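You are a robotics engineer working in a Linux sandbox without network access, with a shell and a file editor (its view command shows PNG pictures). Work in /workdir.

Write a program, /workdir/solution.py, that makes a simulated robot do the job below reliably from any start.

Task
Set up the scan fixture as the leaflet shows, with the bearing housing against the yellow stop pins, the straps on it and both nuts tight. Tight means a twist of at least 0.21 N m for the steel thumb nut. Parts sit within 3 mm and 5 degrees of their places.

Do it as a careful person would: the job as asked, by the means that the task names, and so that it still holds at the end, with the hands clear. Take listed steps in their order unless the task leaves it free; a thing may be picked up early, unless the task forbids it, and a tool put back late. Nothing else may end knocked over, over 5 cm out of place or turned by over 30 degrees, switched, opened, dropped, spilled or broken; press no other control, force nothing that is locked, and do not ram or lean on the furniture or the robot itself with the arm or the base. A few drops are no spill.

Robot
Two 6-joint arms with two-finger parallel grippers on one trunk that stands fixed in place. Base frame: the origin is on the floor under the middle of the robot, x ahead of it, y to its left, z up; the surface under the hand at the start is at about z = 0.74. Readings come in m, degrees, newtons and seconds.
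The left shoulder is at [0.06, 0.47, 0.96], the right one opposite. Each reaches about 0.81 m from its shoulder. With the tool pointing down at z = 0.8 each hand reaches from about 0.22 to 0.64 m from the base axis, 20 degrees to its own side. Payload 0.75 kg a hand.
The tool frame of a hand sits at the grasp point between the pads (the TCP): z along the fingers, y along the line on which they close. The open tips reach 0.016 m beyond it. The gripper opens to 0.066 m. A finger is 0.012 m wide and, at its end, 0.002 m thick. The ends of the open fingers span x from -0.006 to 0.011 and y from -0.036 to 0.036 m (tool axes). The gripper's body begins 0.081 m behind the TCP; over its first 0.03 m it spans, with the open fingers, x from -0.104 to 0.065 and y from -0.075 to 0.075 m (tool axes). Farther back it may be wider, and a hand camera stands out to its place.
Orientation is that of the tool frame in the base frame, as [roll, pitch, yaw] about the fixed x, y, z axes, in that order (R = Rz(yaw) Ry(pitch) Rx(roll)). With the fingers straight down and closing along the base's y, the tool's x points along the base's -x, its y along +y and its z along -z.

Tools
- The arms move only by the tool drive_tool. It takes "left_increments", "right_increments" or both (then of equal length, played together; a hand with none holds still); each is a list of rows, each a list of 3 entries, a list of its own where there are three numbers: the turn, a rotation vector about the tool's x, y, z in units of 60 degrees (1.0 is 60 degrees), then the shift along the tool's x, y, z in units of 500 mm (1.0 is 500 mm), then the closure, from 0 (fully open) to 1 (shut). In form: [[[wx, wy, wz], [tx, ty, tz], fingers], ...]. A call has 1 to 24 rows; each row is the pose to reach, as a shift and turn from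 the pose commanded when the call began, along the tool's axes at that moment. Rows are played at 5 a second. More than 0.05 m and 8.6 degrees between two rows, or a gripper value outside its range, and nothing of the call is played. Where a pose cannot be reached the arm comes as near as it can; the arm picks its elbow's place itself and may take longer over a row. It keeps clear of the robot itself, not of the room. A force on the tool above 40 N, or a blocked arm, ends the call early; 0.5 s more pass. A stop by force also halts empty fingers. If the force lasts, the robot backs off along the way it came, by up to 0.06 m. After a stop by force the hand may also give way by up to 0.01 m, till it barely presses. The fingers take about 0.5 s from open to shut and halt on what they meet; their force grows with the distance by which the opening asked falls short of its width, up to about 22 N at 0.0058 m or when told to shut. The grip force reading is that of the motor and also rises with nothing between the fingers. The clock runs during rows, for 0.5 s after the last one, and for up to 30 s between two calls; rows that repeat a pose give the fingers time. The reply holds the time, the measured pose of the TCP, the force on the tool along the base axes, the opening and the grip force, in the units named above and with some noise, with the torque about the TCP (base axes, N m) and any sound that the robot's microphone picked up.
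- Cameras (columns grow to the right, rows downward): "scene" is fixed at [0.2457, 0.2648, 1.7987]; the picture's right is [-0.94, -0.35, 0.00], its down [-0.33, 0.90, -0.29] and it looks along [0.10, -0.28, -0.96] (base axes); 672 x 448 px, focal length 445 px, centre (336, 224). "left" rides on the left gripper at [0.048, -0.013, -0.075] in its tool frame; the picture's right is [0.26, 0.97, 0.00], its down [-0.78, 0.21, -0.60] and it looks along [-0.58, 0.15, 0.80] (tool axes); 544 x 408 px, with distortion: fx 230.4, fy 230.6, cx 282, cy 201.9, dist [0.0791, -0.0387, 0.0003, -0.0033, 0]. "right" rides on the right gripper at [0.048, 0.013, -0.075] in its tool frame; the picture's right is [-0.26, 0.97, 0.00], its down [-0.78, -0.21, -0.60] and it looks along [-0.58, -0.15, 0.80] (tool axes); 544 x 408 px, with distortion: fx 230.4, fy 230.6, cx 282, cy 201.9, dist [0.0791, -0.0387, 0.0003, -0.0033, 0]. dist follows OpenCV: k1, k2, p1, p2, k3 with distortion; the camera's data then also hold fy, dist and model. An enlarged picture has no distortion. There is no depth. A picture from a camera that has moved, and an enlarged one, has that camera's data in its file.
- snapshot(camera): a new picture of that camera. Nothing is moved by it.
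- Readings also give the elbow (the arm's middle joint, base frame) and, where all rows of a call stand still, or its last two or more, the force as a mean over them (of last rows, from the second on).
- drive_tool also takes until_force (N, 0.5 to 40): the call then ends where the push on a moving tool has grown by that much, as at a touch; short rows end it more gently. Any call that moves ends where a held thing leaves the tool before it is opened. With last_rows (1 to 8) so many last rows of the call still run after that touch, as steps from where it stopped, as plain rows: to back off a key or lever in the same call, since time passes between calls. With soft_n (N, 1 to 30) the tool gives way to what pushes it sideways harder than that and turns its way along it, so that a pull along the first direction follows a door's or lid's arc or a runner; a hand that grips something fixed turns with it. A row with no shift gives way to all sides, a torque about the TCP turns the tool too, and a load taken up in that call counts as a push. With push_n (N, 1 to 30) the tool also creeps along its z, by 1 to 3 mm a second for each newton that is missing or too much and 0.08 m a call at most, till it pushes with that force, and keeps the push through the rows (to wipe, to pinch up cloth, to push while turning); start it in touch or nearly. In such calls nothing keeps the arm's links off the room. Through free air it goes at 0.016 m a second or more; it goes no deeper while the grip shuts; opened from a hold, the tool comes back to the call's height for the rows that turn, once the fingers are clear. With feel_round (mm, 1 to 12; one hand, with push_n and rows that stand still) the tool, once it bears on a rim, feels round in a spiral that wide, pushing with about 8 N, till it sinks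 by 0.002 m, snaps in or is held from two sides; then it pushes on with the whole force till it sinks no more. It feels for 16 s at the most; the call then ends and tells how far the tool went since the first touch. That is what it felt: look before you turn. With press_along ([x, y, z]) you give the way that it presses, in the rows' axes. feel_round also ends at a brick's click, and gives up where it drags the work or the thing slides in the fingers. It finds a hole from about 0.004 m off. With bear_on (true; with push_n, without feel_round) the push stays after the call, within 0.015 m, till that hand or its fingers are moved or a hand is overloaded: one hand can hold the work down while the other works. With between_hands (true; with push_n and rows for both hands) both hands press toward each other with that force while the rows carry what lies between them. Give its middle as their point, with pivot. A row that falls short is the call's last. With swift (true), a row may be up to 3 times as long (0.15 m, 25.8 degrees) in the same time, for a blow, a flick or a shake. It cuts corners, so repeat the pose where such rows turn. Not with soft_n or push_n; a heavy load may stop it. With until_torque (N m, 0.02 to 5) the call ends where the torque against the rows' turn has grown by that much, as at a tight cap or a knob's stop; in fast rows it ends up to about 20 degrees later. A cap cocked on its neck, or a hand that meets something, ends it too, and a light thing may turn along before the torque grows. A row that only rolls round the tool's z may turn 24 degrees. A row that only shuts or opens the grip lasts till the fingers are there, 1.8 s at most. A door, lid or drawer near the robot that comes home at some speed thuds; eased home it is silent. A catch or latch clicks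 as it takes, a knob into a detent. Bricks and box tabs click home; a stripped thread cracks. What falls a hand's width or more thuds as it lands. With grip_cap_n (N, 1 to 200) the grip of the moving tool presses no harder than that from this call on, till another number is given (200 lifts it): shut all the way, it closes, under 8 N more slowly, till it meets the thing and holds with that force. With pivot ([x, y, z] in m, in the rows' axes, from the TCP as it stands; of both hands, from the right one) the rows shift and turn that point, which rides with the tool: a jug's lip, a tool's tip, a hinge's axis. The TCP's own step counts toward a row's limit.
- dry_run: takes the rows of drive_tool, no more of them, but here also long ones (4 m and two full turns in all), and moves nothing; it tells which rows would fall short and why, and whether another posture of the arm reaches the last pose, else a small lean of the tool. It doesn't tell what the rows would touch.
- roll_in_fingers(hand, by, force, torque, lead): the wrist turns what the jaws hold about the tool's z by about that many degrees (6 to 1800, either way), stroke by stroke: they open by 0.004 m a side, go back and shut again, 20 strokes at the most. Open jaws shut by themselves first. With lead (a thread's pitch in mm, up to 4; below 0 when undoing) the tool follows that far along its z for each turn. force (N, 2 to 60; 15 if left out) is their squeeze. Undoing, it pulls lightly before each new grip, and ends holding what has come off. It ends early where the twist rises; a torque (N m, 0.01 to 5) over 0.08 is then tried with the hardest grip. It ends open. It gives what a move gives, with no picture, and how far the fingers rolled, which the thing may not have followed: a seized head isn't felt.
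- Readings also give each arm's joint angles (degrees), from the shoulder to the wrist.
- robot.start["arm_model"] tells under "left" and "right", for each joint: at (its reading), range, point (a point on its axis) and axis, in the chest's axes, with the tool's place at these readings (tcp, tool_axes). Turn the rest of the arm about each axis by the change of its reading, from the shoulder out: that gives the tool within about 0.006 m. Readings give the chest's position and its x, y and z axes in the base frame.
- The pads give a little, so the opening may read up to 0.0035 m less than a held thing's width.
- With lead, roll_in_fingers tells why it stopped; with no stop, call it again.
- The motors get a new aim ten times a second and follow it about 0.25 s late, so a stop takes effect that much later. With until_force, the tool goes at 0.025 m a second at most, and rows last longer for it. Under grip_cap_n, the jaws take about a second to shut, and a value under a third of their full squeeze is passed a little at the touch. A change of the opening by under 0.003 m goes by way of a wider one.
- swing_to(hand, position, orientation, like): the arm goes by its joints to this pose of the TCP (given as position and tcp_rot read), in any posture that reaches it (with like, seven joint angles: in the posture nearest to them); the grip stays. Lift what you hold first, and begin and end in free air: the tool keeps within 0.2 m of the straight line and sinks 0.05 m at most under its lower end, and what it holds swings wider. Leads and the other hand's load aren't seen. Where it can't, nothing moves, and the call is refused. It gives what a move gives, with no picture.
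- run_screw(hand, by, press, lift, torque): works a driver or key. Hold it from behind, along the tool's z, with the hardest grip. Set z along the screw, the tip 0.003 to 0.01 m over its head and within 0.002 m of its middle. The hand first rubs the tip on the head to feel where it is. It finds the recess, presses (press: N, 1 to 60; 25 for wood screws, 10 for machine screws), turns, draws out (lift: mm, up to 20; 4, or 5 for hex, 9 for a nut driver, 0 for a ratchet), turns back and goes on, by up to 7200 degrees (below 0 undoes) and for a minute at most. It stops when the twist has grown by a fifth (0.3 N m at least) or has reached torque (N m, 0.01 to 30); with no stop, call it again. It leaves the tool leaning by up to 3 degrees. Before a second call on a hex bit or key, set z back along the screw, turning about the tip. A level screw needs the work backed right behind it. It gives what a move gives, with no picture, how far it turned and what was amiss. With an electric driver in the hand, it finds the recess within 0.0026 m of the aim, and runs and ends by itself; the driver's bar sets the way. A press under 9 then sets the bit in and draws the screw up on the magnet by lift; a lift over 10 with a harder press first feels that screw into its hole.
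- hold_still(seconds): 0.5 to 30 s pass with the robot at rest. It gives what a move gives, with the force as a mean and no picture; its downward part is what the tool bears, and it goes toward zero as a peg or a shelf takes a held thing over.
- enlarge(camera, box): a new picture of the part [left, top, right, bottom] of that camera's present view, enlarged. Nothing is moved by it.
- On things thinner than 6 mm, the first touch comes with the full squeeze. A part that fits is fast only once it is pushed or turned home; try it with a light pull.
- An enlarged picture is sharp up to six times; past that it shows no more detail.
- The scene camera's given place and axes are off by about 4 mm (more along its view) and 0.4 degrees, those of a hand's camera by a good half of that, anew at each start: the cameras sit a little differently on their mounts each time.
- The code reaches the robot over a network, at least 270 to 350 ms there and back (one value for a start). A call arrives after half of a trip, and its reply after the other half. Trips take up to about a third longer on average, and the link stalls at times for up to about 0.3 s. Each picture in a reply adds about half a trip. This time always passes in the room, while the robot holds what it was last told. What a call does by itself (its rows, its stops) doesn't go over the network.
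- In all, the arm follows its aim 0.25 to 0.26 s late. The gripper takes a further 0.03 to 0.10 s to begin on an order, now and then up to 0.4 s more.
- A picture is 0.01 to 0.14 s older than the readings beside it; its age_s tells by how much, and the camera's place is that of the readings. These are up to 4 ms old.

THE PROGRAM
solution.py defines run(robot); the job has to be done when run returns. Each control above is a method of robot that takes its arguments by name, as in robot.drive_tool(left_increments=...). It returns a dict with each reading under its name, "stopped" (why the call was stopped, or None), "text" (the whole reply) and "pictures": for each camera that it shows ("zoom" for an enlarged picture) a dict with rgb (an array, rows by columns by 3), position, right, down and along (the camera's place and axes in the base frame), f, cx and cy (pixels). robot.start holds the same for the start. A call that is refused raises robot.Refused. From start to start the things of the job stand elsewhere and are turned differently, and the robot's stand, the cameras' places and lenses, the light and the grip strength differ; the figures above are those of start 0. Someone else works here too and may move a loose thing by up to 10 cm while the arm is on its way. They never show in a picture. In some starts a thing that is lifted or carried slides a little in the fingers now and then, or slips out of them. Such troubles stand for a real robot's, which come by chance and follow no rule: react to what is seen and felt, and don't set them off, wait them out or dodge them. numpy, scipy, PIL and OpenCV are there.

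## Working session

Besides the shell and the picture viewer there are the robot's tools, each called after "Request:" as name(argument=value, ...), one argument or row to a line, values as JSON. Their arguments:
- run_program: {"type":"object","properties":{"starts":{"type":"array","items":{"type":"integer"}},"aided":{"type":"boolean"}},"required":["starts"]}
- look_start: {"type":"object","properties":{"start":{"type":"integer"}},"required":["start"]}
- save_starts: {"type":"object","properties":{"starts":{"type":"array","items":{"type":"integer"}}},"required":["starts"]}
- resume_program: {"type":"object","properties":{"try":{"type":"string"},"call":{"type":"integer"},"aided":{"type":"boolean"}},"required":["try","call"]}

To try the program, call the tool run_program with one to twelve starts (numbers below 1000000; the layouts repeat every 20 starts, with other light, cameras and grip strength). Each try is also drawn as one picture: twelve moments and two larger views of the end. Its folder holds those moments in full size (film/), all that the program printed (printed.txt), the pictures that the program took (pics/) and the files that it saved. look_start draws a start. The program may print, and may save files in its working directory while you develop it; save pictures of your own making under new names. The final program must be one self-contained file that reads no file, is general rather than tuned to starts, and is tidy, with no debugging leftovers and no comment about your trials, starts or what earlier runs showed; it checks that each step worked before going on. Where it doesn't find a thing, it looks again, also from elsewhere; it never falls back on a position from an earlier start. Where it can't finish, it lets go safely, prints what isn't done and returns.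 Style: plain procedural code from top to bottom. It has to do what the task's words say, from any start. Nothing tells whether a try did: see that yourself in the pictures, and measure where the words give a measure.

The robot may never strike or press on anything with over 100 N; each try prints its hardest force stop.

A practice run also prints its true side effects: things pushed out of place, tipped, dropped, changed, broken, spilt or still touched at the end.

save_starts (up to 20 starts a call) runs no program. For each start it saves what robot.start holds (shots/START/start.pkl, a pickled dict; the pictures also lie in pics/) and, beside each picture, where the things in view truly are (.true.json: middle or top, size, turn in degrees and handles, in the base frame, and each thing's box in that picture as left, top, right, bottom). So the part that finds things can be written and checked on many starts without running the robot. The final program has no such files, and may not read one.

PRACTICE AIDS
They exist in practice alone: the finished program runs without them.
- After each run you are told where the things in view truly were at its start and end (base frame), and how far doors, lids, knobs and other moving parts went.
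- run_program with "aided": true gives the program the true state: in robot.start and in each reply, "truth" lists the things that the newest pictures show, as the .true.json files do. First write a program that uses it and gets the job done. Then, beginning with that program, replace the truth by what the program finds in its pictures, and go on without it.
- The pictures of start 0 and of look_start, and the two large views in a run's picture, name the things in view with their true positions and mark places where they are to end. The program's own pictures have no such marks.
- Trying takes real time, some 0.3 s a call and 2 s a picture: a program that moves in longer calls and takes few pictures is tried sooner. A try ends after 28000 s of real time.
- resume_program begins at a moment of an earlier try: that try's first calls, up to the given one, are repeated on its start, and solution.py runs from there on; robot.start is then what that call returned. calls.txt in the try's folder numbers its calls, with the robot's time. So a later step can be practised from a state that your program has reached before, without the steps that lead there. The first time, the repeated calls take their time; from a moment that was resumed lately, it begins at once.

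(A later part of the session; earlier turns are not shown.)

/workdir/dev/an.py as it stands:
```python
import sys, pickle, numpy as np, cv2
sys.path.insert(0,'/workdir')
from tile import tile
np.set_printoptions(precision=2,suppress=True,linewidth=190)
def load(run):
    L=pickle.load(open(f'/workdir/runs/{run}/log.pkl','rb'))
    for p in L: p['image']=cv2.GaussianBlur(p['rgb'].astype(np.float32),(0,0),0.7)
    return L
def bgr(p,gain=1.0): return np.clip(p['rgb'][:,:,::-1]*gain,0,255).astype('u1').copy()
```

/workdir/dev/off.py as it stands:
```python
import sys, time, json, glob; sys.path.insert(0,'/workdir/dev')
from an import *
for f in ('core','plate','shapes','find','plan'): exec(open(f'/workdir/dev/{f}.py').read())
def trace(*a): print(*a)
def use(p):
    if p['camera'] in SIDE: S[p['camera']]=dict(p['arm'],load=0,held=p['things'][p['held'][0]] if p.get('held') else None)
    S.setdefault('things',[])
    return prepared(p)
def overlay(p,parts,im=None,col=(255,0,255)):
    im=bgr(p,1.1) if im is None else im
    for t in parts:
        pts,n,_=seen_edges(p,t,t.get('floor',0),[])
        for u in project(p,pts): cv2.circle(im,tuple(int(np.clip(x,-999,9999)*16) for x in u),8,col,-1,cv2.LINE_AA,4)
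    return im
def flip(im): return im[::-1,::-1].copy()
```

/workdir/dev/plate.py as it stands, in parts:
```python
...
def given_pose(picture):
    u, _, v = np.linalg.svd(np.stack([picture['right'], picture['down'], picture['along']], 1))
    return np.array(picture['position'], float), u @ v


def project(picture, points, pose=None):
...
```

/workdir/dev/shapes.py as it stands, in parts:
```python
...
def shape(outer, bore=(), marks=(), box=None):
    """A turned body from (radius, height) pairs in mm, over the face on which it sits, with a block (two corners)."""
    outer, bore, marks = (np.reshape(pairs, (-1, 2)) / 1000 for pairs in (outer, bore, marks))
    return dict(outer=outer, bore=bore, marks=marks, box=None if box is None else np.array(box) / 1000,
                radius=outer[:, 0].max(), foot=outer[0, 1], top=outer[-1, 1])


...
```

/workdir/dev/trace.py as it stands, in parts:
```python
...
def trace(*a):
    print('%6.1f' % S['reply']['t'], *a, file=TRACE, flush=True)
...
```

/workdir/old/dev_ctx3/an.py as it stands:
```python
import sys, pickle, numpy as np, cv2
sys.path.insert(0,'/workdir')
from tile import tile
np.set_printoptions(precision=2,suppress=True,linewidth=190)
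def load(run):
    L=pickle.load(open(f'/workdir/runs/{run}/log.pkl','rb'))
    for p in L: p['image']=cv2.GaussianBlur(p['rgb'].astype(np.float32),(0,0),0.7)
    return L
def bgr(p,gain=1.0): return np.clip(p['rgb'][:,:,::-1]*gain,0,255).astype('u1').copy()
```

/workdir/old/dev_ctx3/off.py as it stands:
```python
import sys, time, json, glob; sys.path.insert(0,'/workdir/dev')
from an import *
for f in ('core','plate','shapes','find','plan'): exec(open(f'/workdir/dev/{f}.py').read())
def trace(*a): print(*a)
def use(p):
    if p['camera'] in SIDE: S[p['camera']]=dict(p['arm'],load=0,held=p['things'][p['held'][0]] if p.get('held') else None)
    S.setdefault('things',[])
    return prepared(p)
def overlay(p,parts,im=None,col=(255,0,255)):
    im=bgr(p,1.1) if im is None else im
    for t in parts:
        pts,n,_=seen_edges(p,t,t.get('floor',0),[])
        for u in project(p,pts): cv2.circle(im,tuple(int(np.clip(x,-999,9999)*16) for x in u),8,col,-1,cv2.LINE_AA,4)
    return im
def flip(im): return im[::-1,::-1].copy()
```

View /tmp/h.png

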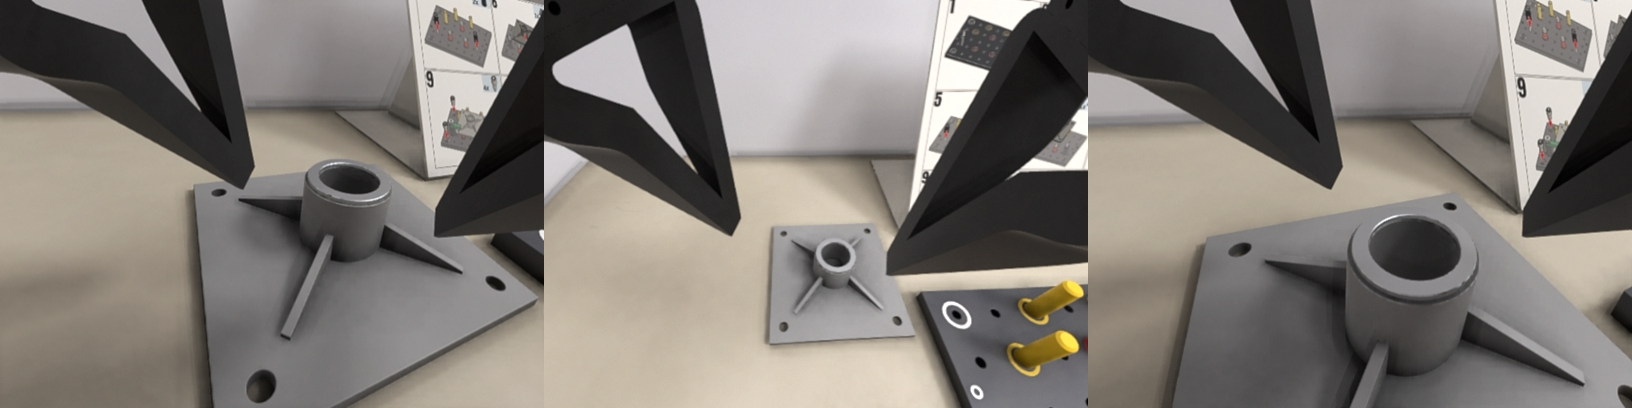

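```bash
cd /workdir; python - <<'E'
import re,ast,glob
for s in (1,3,5,6):
    for l in open(f'runs/018_start{s}/trace.txt'):
        if 'LIES' in l:
            a,b=l.split('] [',1); ts=ast.literal_eval('['+b)
            print(s,re.sub(r'\s+',' ',re.sub(r'\.\d+','',a)).replace('LIES ',''),'->',[(t['centre'],t['yaw'],t.get('tilt')) for t in ts])
E
echo; cat runs/018_start{7,10,11,13,28,29,32,36}/trace.txt | awk '/take/{k=$4; n=0} /in hand/{n++; if(n==1){print k, $0}}' | sed 's/[][]/ /g' | awk '{d=sqrt($5*$5+$7*$7); if (d>2.2 || $9>2.5 || $9<-2.5 || $11<0.5) print}' | sed 's/  */ /g'
```

```text
1  125 standoff from [483 210 860 -> [([0.488, 0.195, 0.749], -145.0, 90)]
1  167 standoff from [501 222 861 -> [([0.502, 0.222, 0.758], -106.0, 0)]
1  209 standoff from [495 179 860 -> [([0.447, 0.203, 0.749], 87.0, 90)]
1  252 button from [569 71 860 -> [([0.549, 0.081, 0.764], -119.0, 90)]
1  297 button from [433 305 797 -> [([0.442, 0.304, 0.769], -99.0, 90)]
1  337 button from [418 259 819 -> [([0.436, 0.256, 0.769], -103.0, 90)]
1  377 pin from [ 497 -190 863 -> [([0.491, -0.154, 0.748], 91.0, 90)]
1  419 pin from [ 489 -111 862 -> [([0.444, -0.164, 0.748], -66.0, 90), ([0.491, -0.168, 0.748], 90.0, 90)]
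1  461 pin from [ 535 -214 824 -> [([0.531, -0.216, 0.781], -105.0, 0), ([0.491, -0.168, 0.748], 90.0, 90)]
1  503 sleeve from [ 592 -298 851 -> []
1  528 sleeve from [ 561 -164 849 -> [([0.519, -0.157, 0.751], -92.0, 90)]
1  578 strap from [ 627 -190 845 -> [([0.619, -0.211, 0.745], -104.0, 0)]
1  624 strap from [ 638 -287 847 -> []
1  649 nut from [ 447 -131 851 -> []
1  675 nut from [ 720 -335 831 -> []
1  698 post from [ 449 -302 857 -> [([0.418, -0.329, 0.763], -61.0, 125)]
1  741 post from [ 469 -104 861 -> [([0.467, -0.105, 0.78], -104.0, 0)]
1  783 post from [ 484 -205 857 -> [([0.483, -0.204, 0.774], -97.0, 0)]
1  823 post from [ 474 -247 798 -> [([0.462, -0.271, 0.771], -45.0, 80)]
1  865 housing from [645 290 760  -> [([0.643, 0.291, 0.76], -81.0, 0)]
3  119 standoff from [519 34 859 -> [([0.562, -0.022, 0.774], 169.0, 180)]
3  162 standoff from [416 129 801 -> [([0.415, 0.129, 0.769], -103.0, 0)]
3  203 standoff from [427 178 820 -> [([0.426, 0.177, 0.769], -117.0, 0)]
3  245 button from [367 139 839 -> [([0.367, 0.141, 0.762], -103.0, 0)]
3  288 button from [358 92 820 -> [([0.357, 0.098, 0.767], -104.0, 42)]
3  329 button from [452 115 860 -> [([0.442, 0.109, 0.748], -117.0, 64)]
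3  370 pin from [ 490 -189 860 -> [([0.489, -0.189, 0.771], -83.0, 0)]
3  414 pin from [ 498 -217. 862 -> [([0.52, -0.197, 0.748], 124.0, 90), ([0.466, -0.195, 0.748], 77.0, 90)]
3  456 pin from [ 510 -243 800 -> [([0.52, -0.245, 0.785], -97.0, 23), ([0.466, -0.195, 0.748], 77.0, 90)]
3  497 sleeve from [ 600 -235 794 -> []
3  526 sleeve from [ 693 -144 791 -> [([0.687, -0.15, 0.751], -37.0, 90), ([0.621, -0.22, 0.751], -57.0, 90)]
3  578 strap from [ 610 -282 842 -> []
3  615 strap from [ 569 -124 844 -> [([0.544, -0.375, 0.757], 159.0, 155)]
3  693 post from [ 455 -308 860 -> []
3  719 post from [ 454 -337 858 -> [([0.575, -0.345, 0.764], -127.0, 180)]
3  765 post from [ 453 -292 819 -> [([0.511, -0.28, 0.785], -66.0, 180)]
3  807 post from [ 460 -210 859 -> [([0.459, -0.194, 0.761], 21.0, 118)]
3  849 housing from [586 175 844  -> [([0.585, 0.18, 0.771], -81.0, 8)]
5  667 strap from [ 452 -147 849 -> [([0.503, -0.205, 0.745], 43.0, 0)]
5  721 strap from [510 -77 849 -> [([0.424, -0.046, 0.745], -151.0, 0)]
5  766 nut from [ 594 -307 772 -> []
5  793 nut from [ 486 -108 849 -> []
5  818 post from [ 405 -234 859 -> [([0.375, -0.212, 0.75], -88.0, 80)]
5  864 post from [ 439 -188 860 -> []
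5  887 post from [ 464 -215 860 -> [([0.511, -0.263, 0.75], -138.0, 80), ([0.437, -0.189, 0.764], -75.0, 0)]
5  927 post from [ 412 -295 840 -> [([0.293, -0.323, 0.75], -77.0, 80), ([0.437, -0.189, 0.764], -75.0, 0)]
6  887 strap from [ 664 -157 851 -> [([0.674, -0.189, 0.745], -120.0, 0)]
6  942 strap from [ 570 -211 850.  -> [([0.57, -0.231, 0.745], -81.0, 0)]
6  988 nut from [ 530 -262 849 -> []
6 1012 nut from [ 569 -367 816  -> []
6 1036 post from [ 466 -112 859 -> [([0.464, -0.112, 0.78], -75.0, 0)]
6 1083 post from [ 428 -254 860 -> [([0.43, -0.254, 0.785], -76.0, 0)]
6 1125 post from [ 492 -221 861 -> [([0.492, -0.221, 0.764], -89.0, 0)]
6 1166 post from [ 391 -237 840 -> [([0.452, -0.221, 0.785], -72.0, 180), ([0.493, -0.276, 0.764], -135.0, 180)]

strap 1065.9 in hand -1.58 0. -1.83 -0.02 -0.39 0.24 0.43
nut 1162.8 in hand -2.13 -0.25 -1.41 0.01 -0.17 -0. 0.75
post 1648.2 in hand 2.55 0.62 0.47 0.02 -2.5 -0. 0.93
post 1679.5 in hand -2.14 1.43 -1.34 -0.01 -0.83 -0. 0.22
strap 651.7 in hand 1.99 0.66 1.96 -0.01 1.42 -0.14 0.56
post 1110.5 in hand -0. 0.67 0.6 -0.1 0.16 -0. 0.42
strap 899.4 in hand -1.56 -1.26 -0.85 0.01 -0.03 -0.54 0.3
standoff 112.0 in hand 1.89 -0.36 1.57 -0.01 -0.35 0. 0.96
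housing 610.5 in hand -1.08 -0.14 0.79 -0.08 0.72 -0.25 0.44
strap 890.9 in hand -0.67 -0.83 -0.8 0.02 -0.22 -1.54 0.4
post 1329.5 in hand 2.5 -0.72 -0.67 -0.06 -3.65 -0. 0.74
strap 949.4 in hand -0.94 -0.95 -0.91 0.02 -0.57 -2.69 0.41
post 1481.5 in hand 2.05 -0.19 1.11 0.13 -0.78 0. 0.93
nut 1058.5 in hand 1.99 0.38 1.66 -0.01 0.03 -0. 0.82
post 1492.0 in hand -0.59 0.44 -2.36 -0.08 0.05 -0. 0.9
post 1727.5 in hand -1.39 0.4 -2.27 0.1 0.09 -0. 0.94
post 1760.3 in hand 0.15 -0.21 0.17 -0.05 0.19 -0. 0.31
```

```bash
cd /workdir; cat > /tmp/a.py <<'E'
exec(open('/workdir/dev/off.py').read())
for s in (1,3,5,6):
    L=load(f'018_start{s}')
    for i,p in enumerate(L):
        if p['camera']=='scene' and p['tag'] in ('drop nut','drop sleeve','drop strap') and L[i-1]['camera']!='scene':
            k=p['tag'][5:]
            print(s,round(p['t']),k,[(t['centre'],t.get('tilt')) for t in p['truth'] if k in t['name']], '| full', len([t for t in L[i+1]['truth'] if k in t['name']]))
    print(s,'END',open(f'/workdir/runs/018_start{s}/trace.txt').read().split('END')[-1].count("nut"))
L=load('018_start5')
i=[i for i,p in enumerate(L) if p['camera']=='scene' and p['tag']=='drop nut'][2]
r=[p for p in L[:i] if p['tag']=='ref'][-1]
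cv2.imwrite('/tmp/h.png',np.vstack([np.hstack([bgr(r),bgr(L[i])]),np.hstack([bgr(L[i+1]),np.clip(np.abs(bgr(r).astype(int)-bgr(L[i]))*4,0,255).astype('u1')])]))
E
python /tmp/a.py
```

```text
1 504 sleeve [([0.588, -0.215, 0.762], 0)] | full 1
1 528 sleeve [([0.519, -0.157, 0.751], 90)] | full 1
1 578 strap [([0.619, -0.211, 0.745], 0)] | full 1
1 625 strap [([0.619, -0.211, 0.745], 0)] | full 1
1 650 nut [] | full 0
1 675 nut [] | full 0
1 END 0
3 498 sleeve [([0.697, -0.141, 0.762], 0), ([0.621, -0.22, 0.751], 90)] | full 1
3 527 sleeve [([0.687, -0.15, 0.751], 90)] | full 2
3 578 strap [([0.705, -0.22, 0.745], 0)] | full 1
3 615 strap [([0.544, -0.375, 0.757], 155)] | full 1
3 END 0
5 667 strap [([0.671, -0.197, 0.745], 0)] | full 2
5 722 strap [([0.424, -0.046, 0.745], 0), ([0.503, -0.205, 0.745], 0)] | full 2
5 766 nut [] | full 0
5 793 nut [] | full 0
5 END 0
6 888 strap [([0.674, -0.189, 0.745], 0)] | full 2
6 943 strap [([0.674, -0.189, 0.745], 0), ([0.57, -0.231, 0.745], 0)] | full 2
6 988 nut [] | full 0
6 1012 nut [] | full 0
6 END 0
```

View /tmp/h.png

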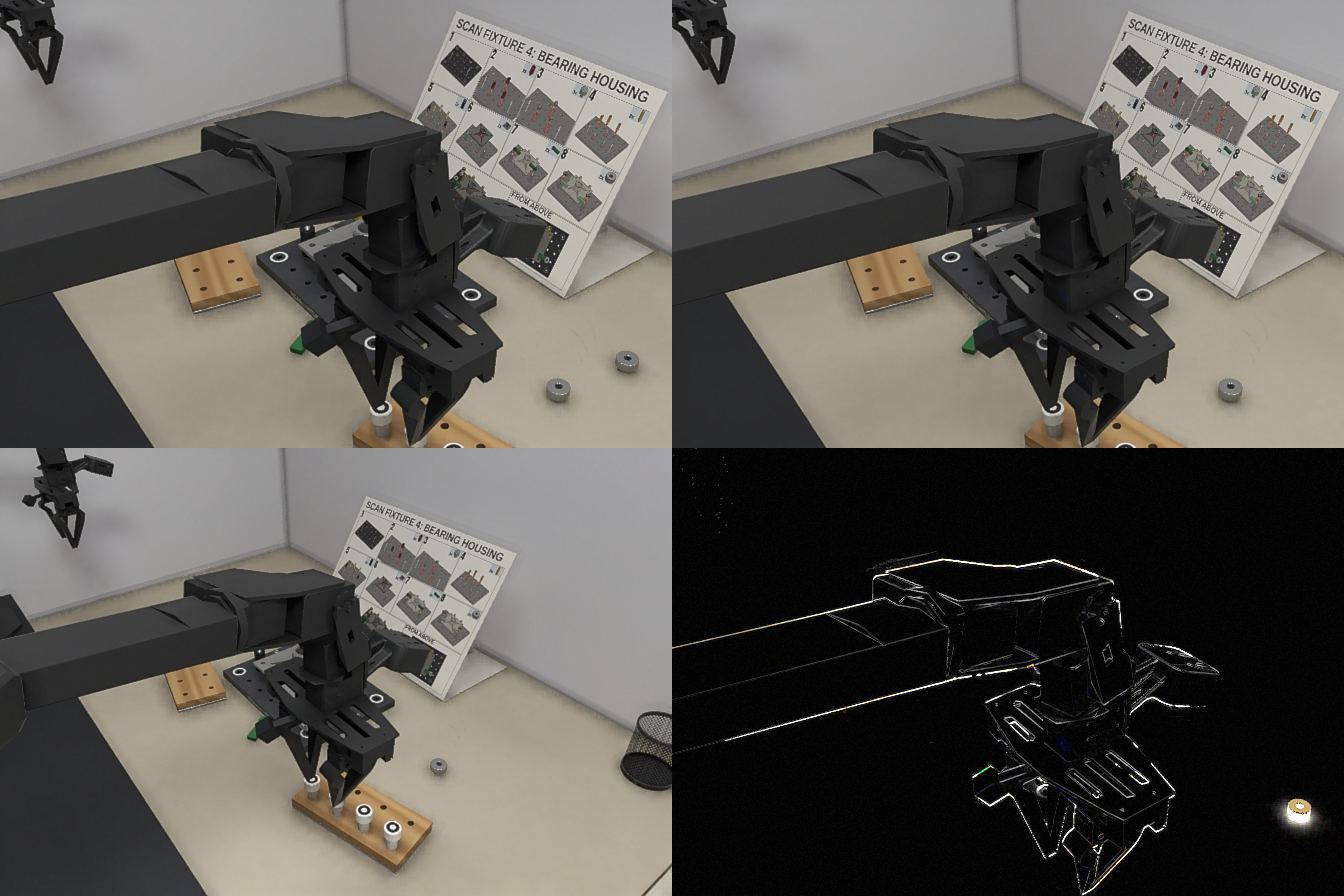

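```bash
cd /workdir; cat > /tmp/a.py <<'E'
exec(open('/workdir/dev/off.py').read())
ims=[]
for s in range(20):
    st=pickle.load(open(f'shots/{s}/start.pkl','rb')); p=st['pictures']['scene']
    p=dict(p,pose=given_pose(p))
    c=project(p,np.array([[0.25,0.45,0.74],[0.75,0.45,0.74],[0.75,-0.5,0.74],[0.25,-0.5,0.74]]))
    print(s,p['pose'][0],round(p['f']),p['rgb'].shape[:2],c.min(0).round(),c.max(0).round())
    im=bgr(p); cv2.polylines(im,[c.astype(np.int32)],True,(0,0,255),1); ims.append(cv2.resize(im,(400,267),interpolation=cv2.INTER_AREA))
cv2.imwrite('/tmp/h.png',np.vstack([np.hstack(ims[i:i+4]) for i in range(0,20,4)]))
E
python /tmp/a.py
```

```text
0 [0.25 0.26 1.8 ] 445 (448, 672) [99. 34.] [431. 444.]
1 [ 0.27 -0.24  1.81] 516 (448, 672) [159.  47.] [608. 538.]
2 [0.24 0.36 1.84] 519 (448, 672) [95. 42.] [487. 488.]
3 [ 0.04 -0.53  1.64] 609 (448, 672) [114.  68.] [657. 563.]
4 [ 0.29 -0.31  1.84] 615 (448, 672) [140. -27.] [621. 529.]
5 [ 0.07 -0.73  1.4 ] 559 (448, 672) [ 73. 138.] [590. 562.]
6 [ 0.28 -0.03  1.83] 578 (448, 672) [76. 96.] [592. 355.]
7 [0.25 0.23 1.84] 548 (448, 672) [47.  8.] [456. 506.]
8 [0.22 0.05 1.82] 533 (448, 672) [63. 46.] [573. 431.]
9 [0.29 0.27 1.79] 446 (448, 672) [114.  37.] [447. 453.]
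10 [0.27 0.14 1.86] 464 (448, 672) [92. 21.] [436. 448.]
11 [0.23 0.2  1.83] 449 (448, 672) [100.  14.] [478. 421.]
12 [0.13 0.06 1.92] 579 (448, 672) [55. 51.] [555. 428.]
13 [0.26 0.24 1.79] 433 (448, 672) [108.  29.] [422. 433.]
14 [ 0.31 -0.69  1.54] 486 (448, 672) [233. 121.] [586. 529.]
15 [ 0.12 -1.05  1.58] 615 (448, 672) [195. 148.] [569. 472.]
16 [0.2  0.16 1.81] 444 (448, 672) [87. 20.] [489. 418.]
17 [ 0.07 -0.86  1.09] 610 (448, 672) [114. 217.] [703. 535.]
18 [-0.47 -1.11  1.75] 615 (448, 672) [185. 173.] [537. 396.]
19 [0.25 0.19 1.81] 519 (448, 672) [50. 16.] [475. 508.]
```

View /tmp/h.png

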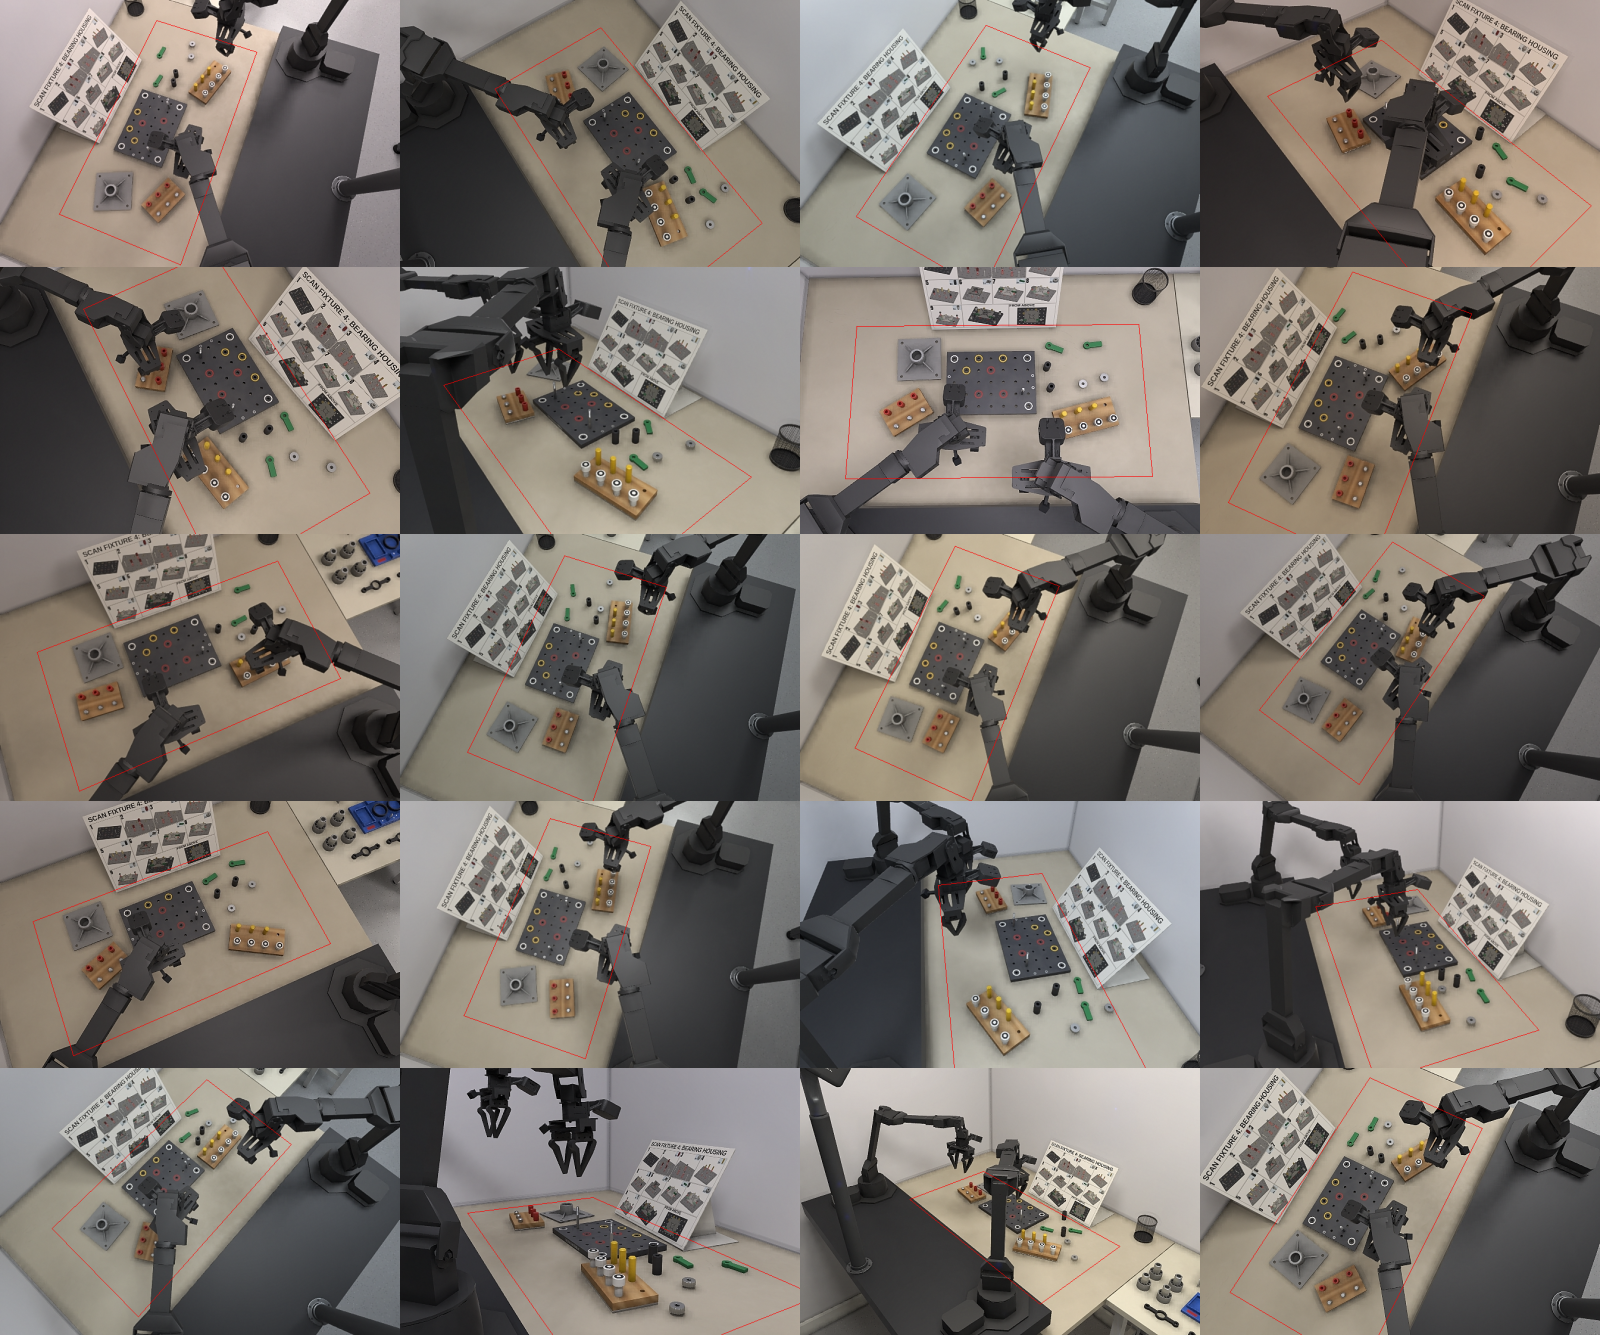

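```bash
cd /workdir; for s in 7 10 11 13 28 29 32 36 5 6; do cat runs/018_start$s/trace.txt | sed 's/[][]/ /g' | awk -v s=$s '/take/{k=$4; n=0; best=0; on=1} /in hand/&&on{n++; if($10>best+0.08){best=$10; line=$0}} /fed|pressed|down/&&on{on=0; split(line,a," "); if (a[6]<-1.8||a[6]>1.8||a[4]>2.5||a[4]<-2.5||a[8]>3||a[8]<-3||best<0.6) print s,k,n,line}' | sed 's/  */ /g'; done; grep -h -B6 -A1 -i "left the tool\|slipped" runs/012_start7/trace.txt runs/012_start7/printed.txt runs/010_start2/printed.txt | cut -c1-250 | head -40
```

```text
7 strap 4 1065.9 in hand -3.04 0.26 -1.23 0.08 -2.15 -16.84 0.66
7 post 1 1648.2 in hand 2.55 0.62 0.47 0.02 -2.5 -0. 0.93
7 post 3 1679.5 in hand -0.33 0.04 -14.19 -0.2 0.66 0. 0.89
10 standoff 2 253.9 in hand 1.17 -0. -3.1 0.02 -0.02 0. 0.93
11 strap 2 651.7 in hand 3.69 0.57 1.16 -0.04 0.64 12.14 0.85
11 post 4 1110.5 in hand -0.2 0.86 0.89 -0.15 -0.1 -0. 0.53
13 strap 4 899.4 in hand -1.16 -1.14 -1.16 0.01 -0.66 -13.26 0.54
28 post 1 1329.5 in hand 2.5 -0.72 -0.67 -0.06 -3.65 -0. 0.74
32 strap 4 949.4 in hand -1.36 -0.88 -0.62 -0.04 -3.43 -8.22 0.63
36 housing 4 597.2 in hand -0.23 0.46 0.97 0.11 0.89 -1.04 0.51
36 strap 4 965.5 in hand 3.98 0.25 -1.35 -0. -1.47 -0.83 0.65
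36 post 1 1492.0 in hand -0.59 0.44 -2.36 -0.08 0.05 -0. 0.9
36 post 1 1727.5 in hand -1.39 0.4 -2.27 0.1 0.09 -0. 0.94
36 post 4 1760.3 in hand -14.88 0.59 6.68 0.03 31.77 -0. 0.89
6 housing 4 643.2 in hand -0.95 0.98 1.39 0. 0.63 -0.17 0.56
 756.0    pressed [-1.45 -0.77 -0.91] [-2.9, -4.4, 4.2]
 760.0    sits [-1.64 -1.71 -1.46] [ 0.39 -0.22 -5.38] 0.51
 768.8 take right strap lean 6 moved [-1.6  -4.57  0.03] 0.58
 772.0    miss [-1.26 -0.74  0.7 ]
 773.2    shut 22.8 [-1.28 -0.67  0.72]
 775.0    lifted [ 0.03  0.4  -0.68] [3.9, 7.3, -1.9]
 777.6 stopped right stopped in row 9 (right hand): the held thing left the tool; the commanded pose is now the measured one
 777.6 TROUBLE the strap slipped out of the fingers
 777.6   at [ 0.32 -0.01  0.85]
--
 171.9    fed [ 0.48  0.61 -7.43] [0.2, -0.9, -0.3]
 176.5    pressed [ 1.01  0.35 -0.5 ] [-3.6, -3.5, 6.2]
 180.5    sits [0.15 0.24 0.53] [ 0.02  0.07 -0.  ] 0.94
 186.8 take right strap lean 0 moved [-0.57 -0.   -0.06] 0.86
 189.9    miss [0.71 0.38 0.46]
 191.2    shut 22.8 [0.66 0.48 0.38]
 195.8 stopped right stopped in row 10 (right hand): the held thing left the tool; the commanded pose is now the measured one
 202.1 TROUBLE lost the strap
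```

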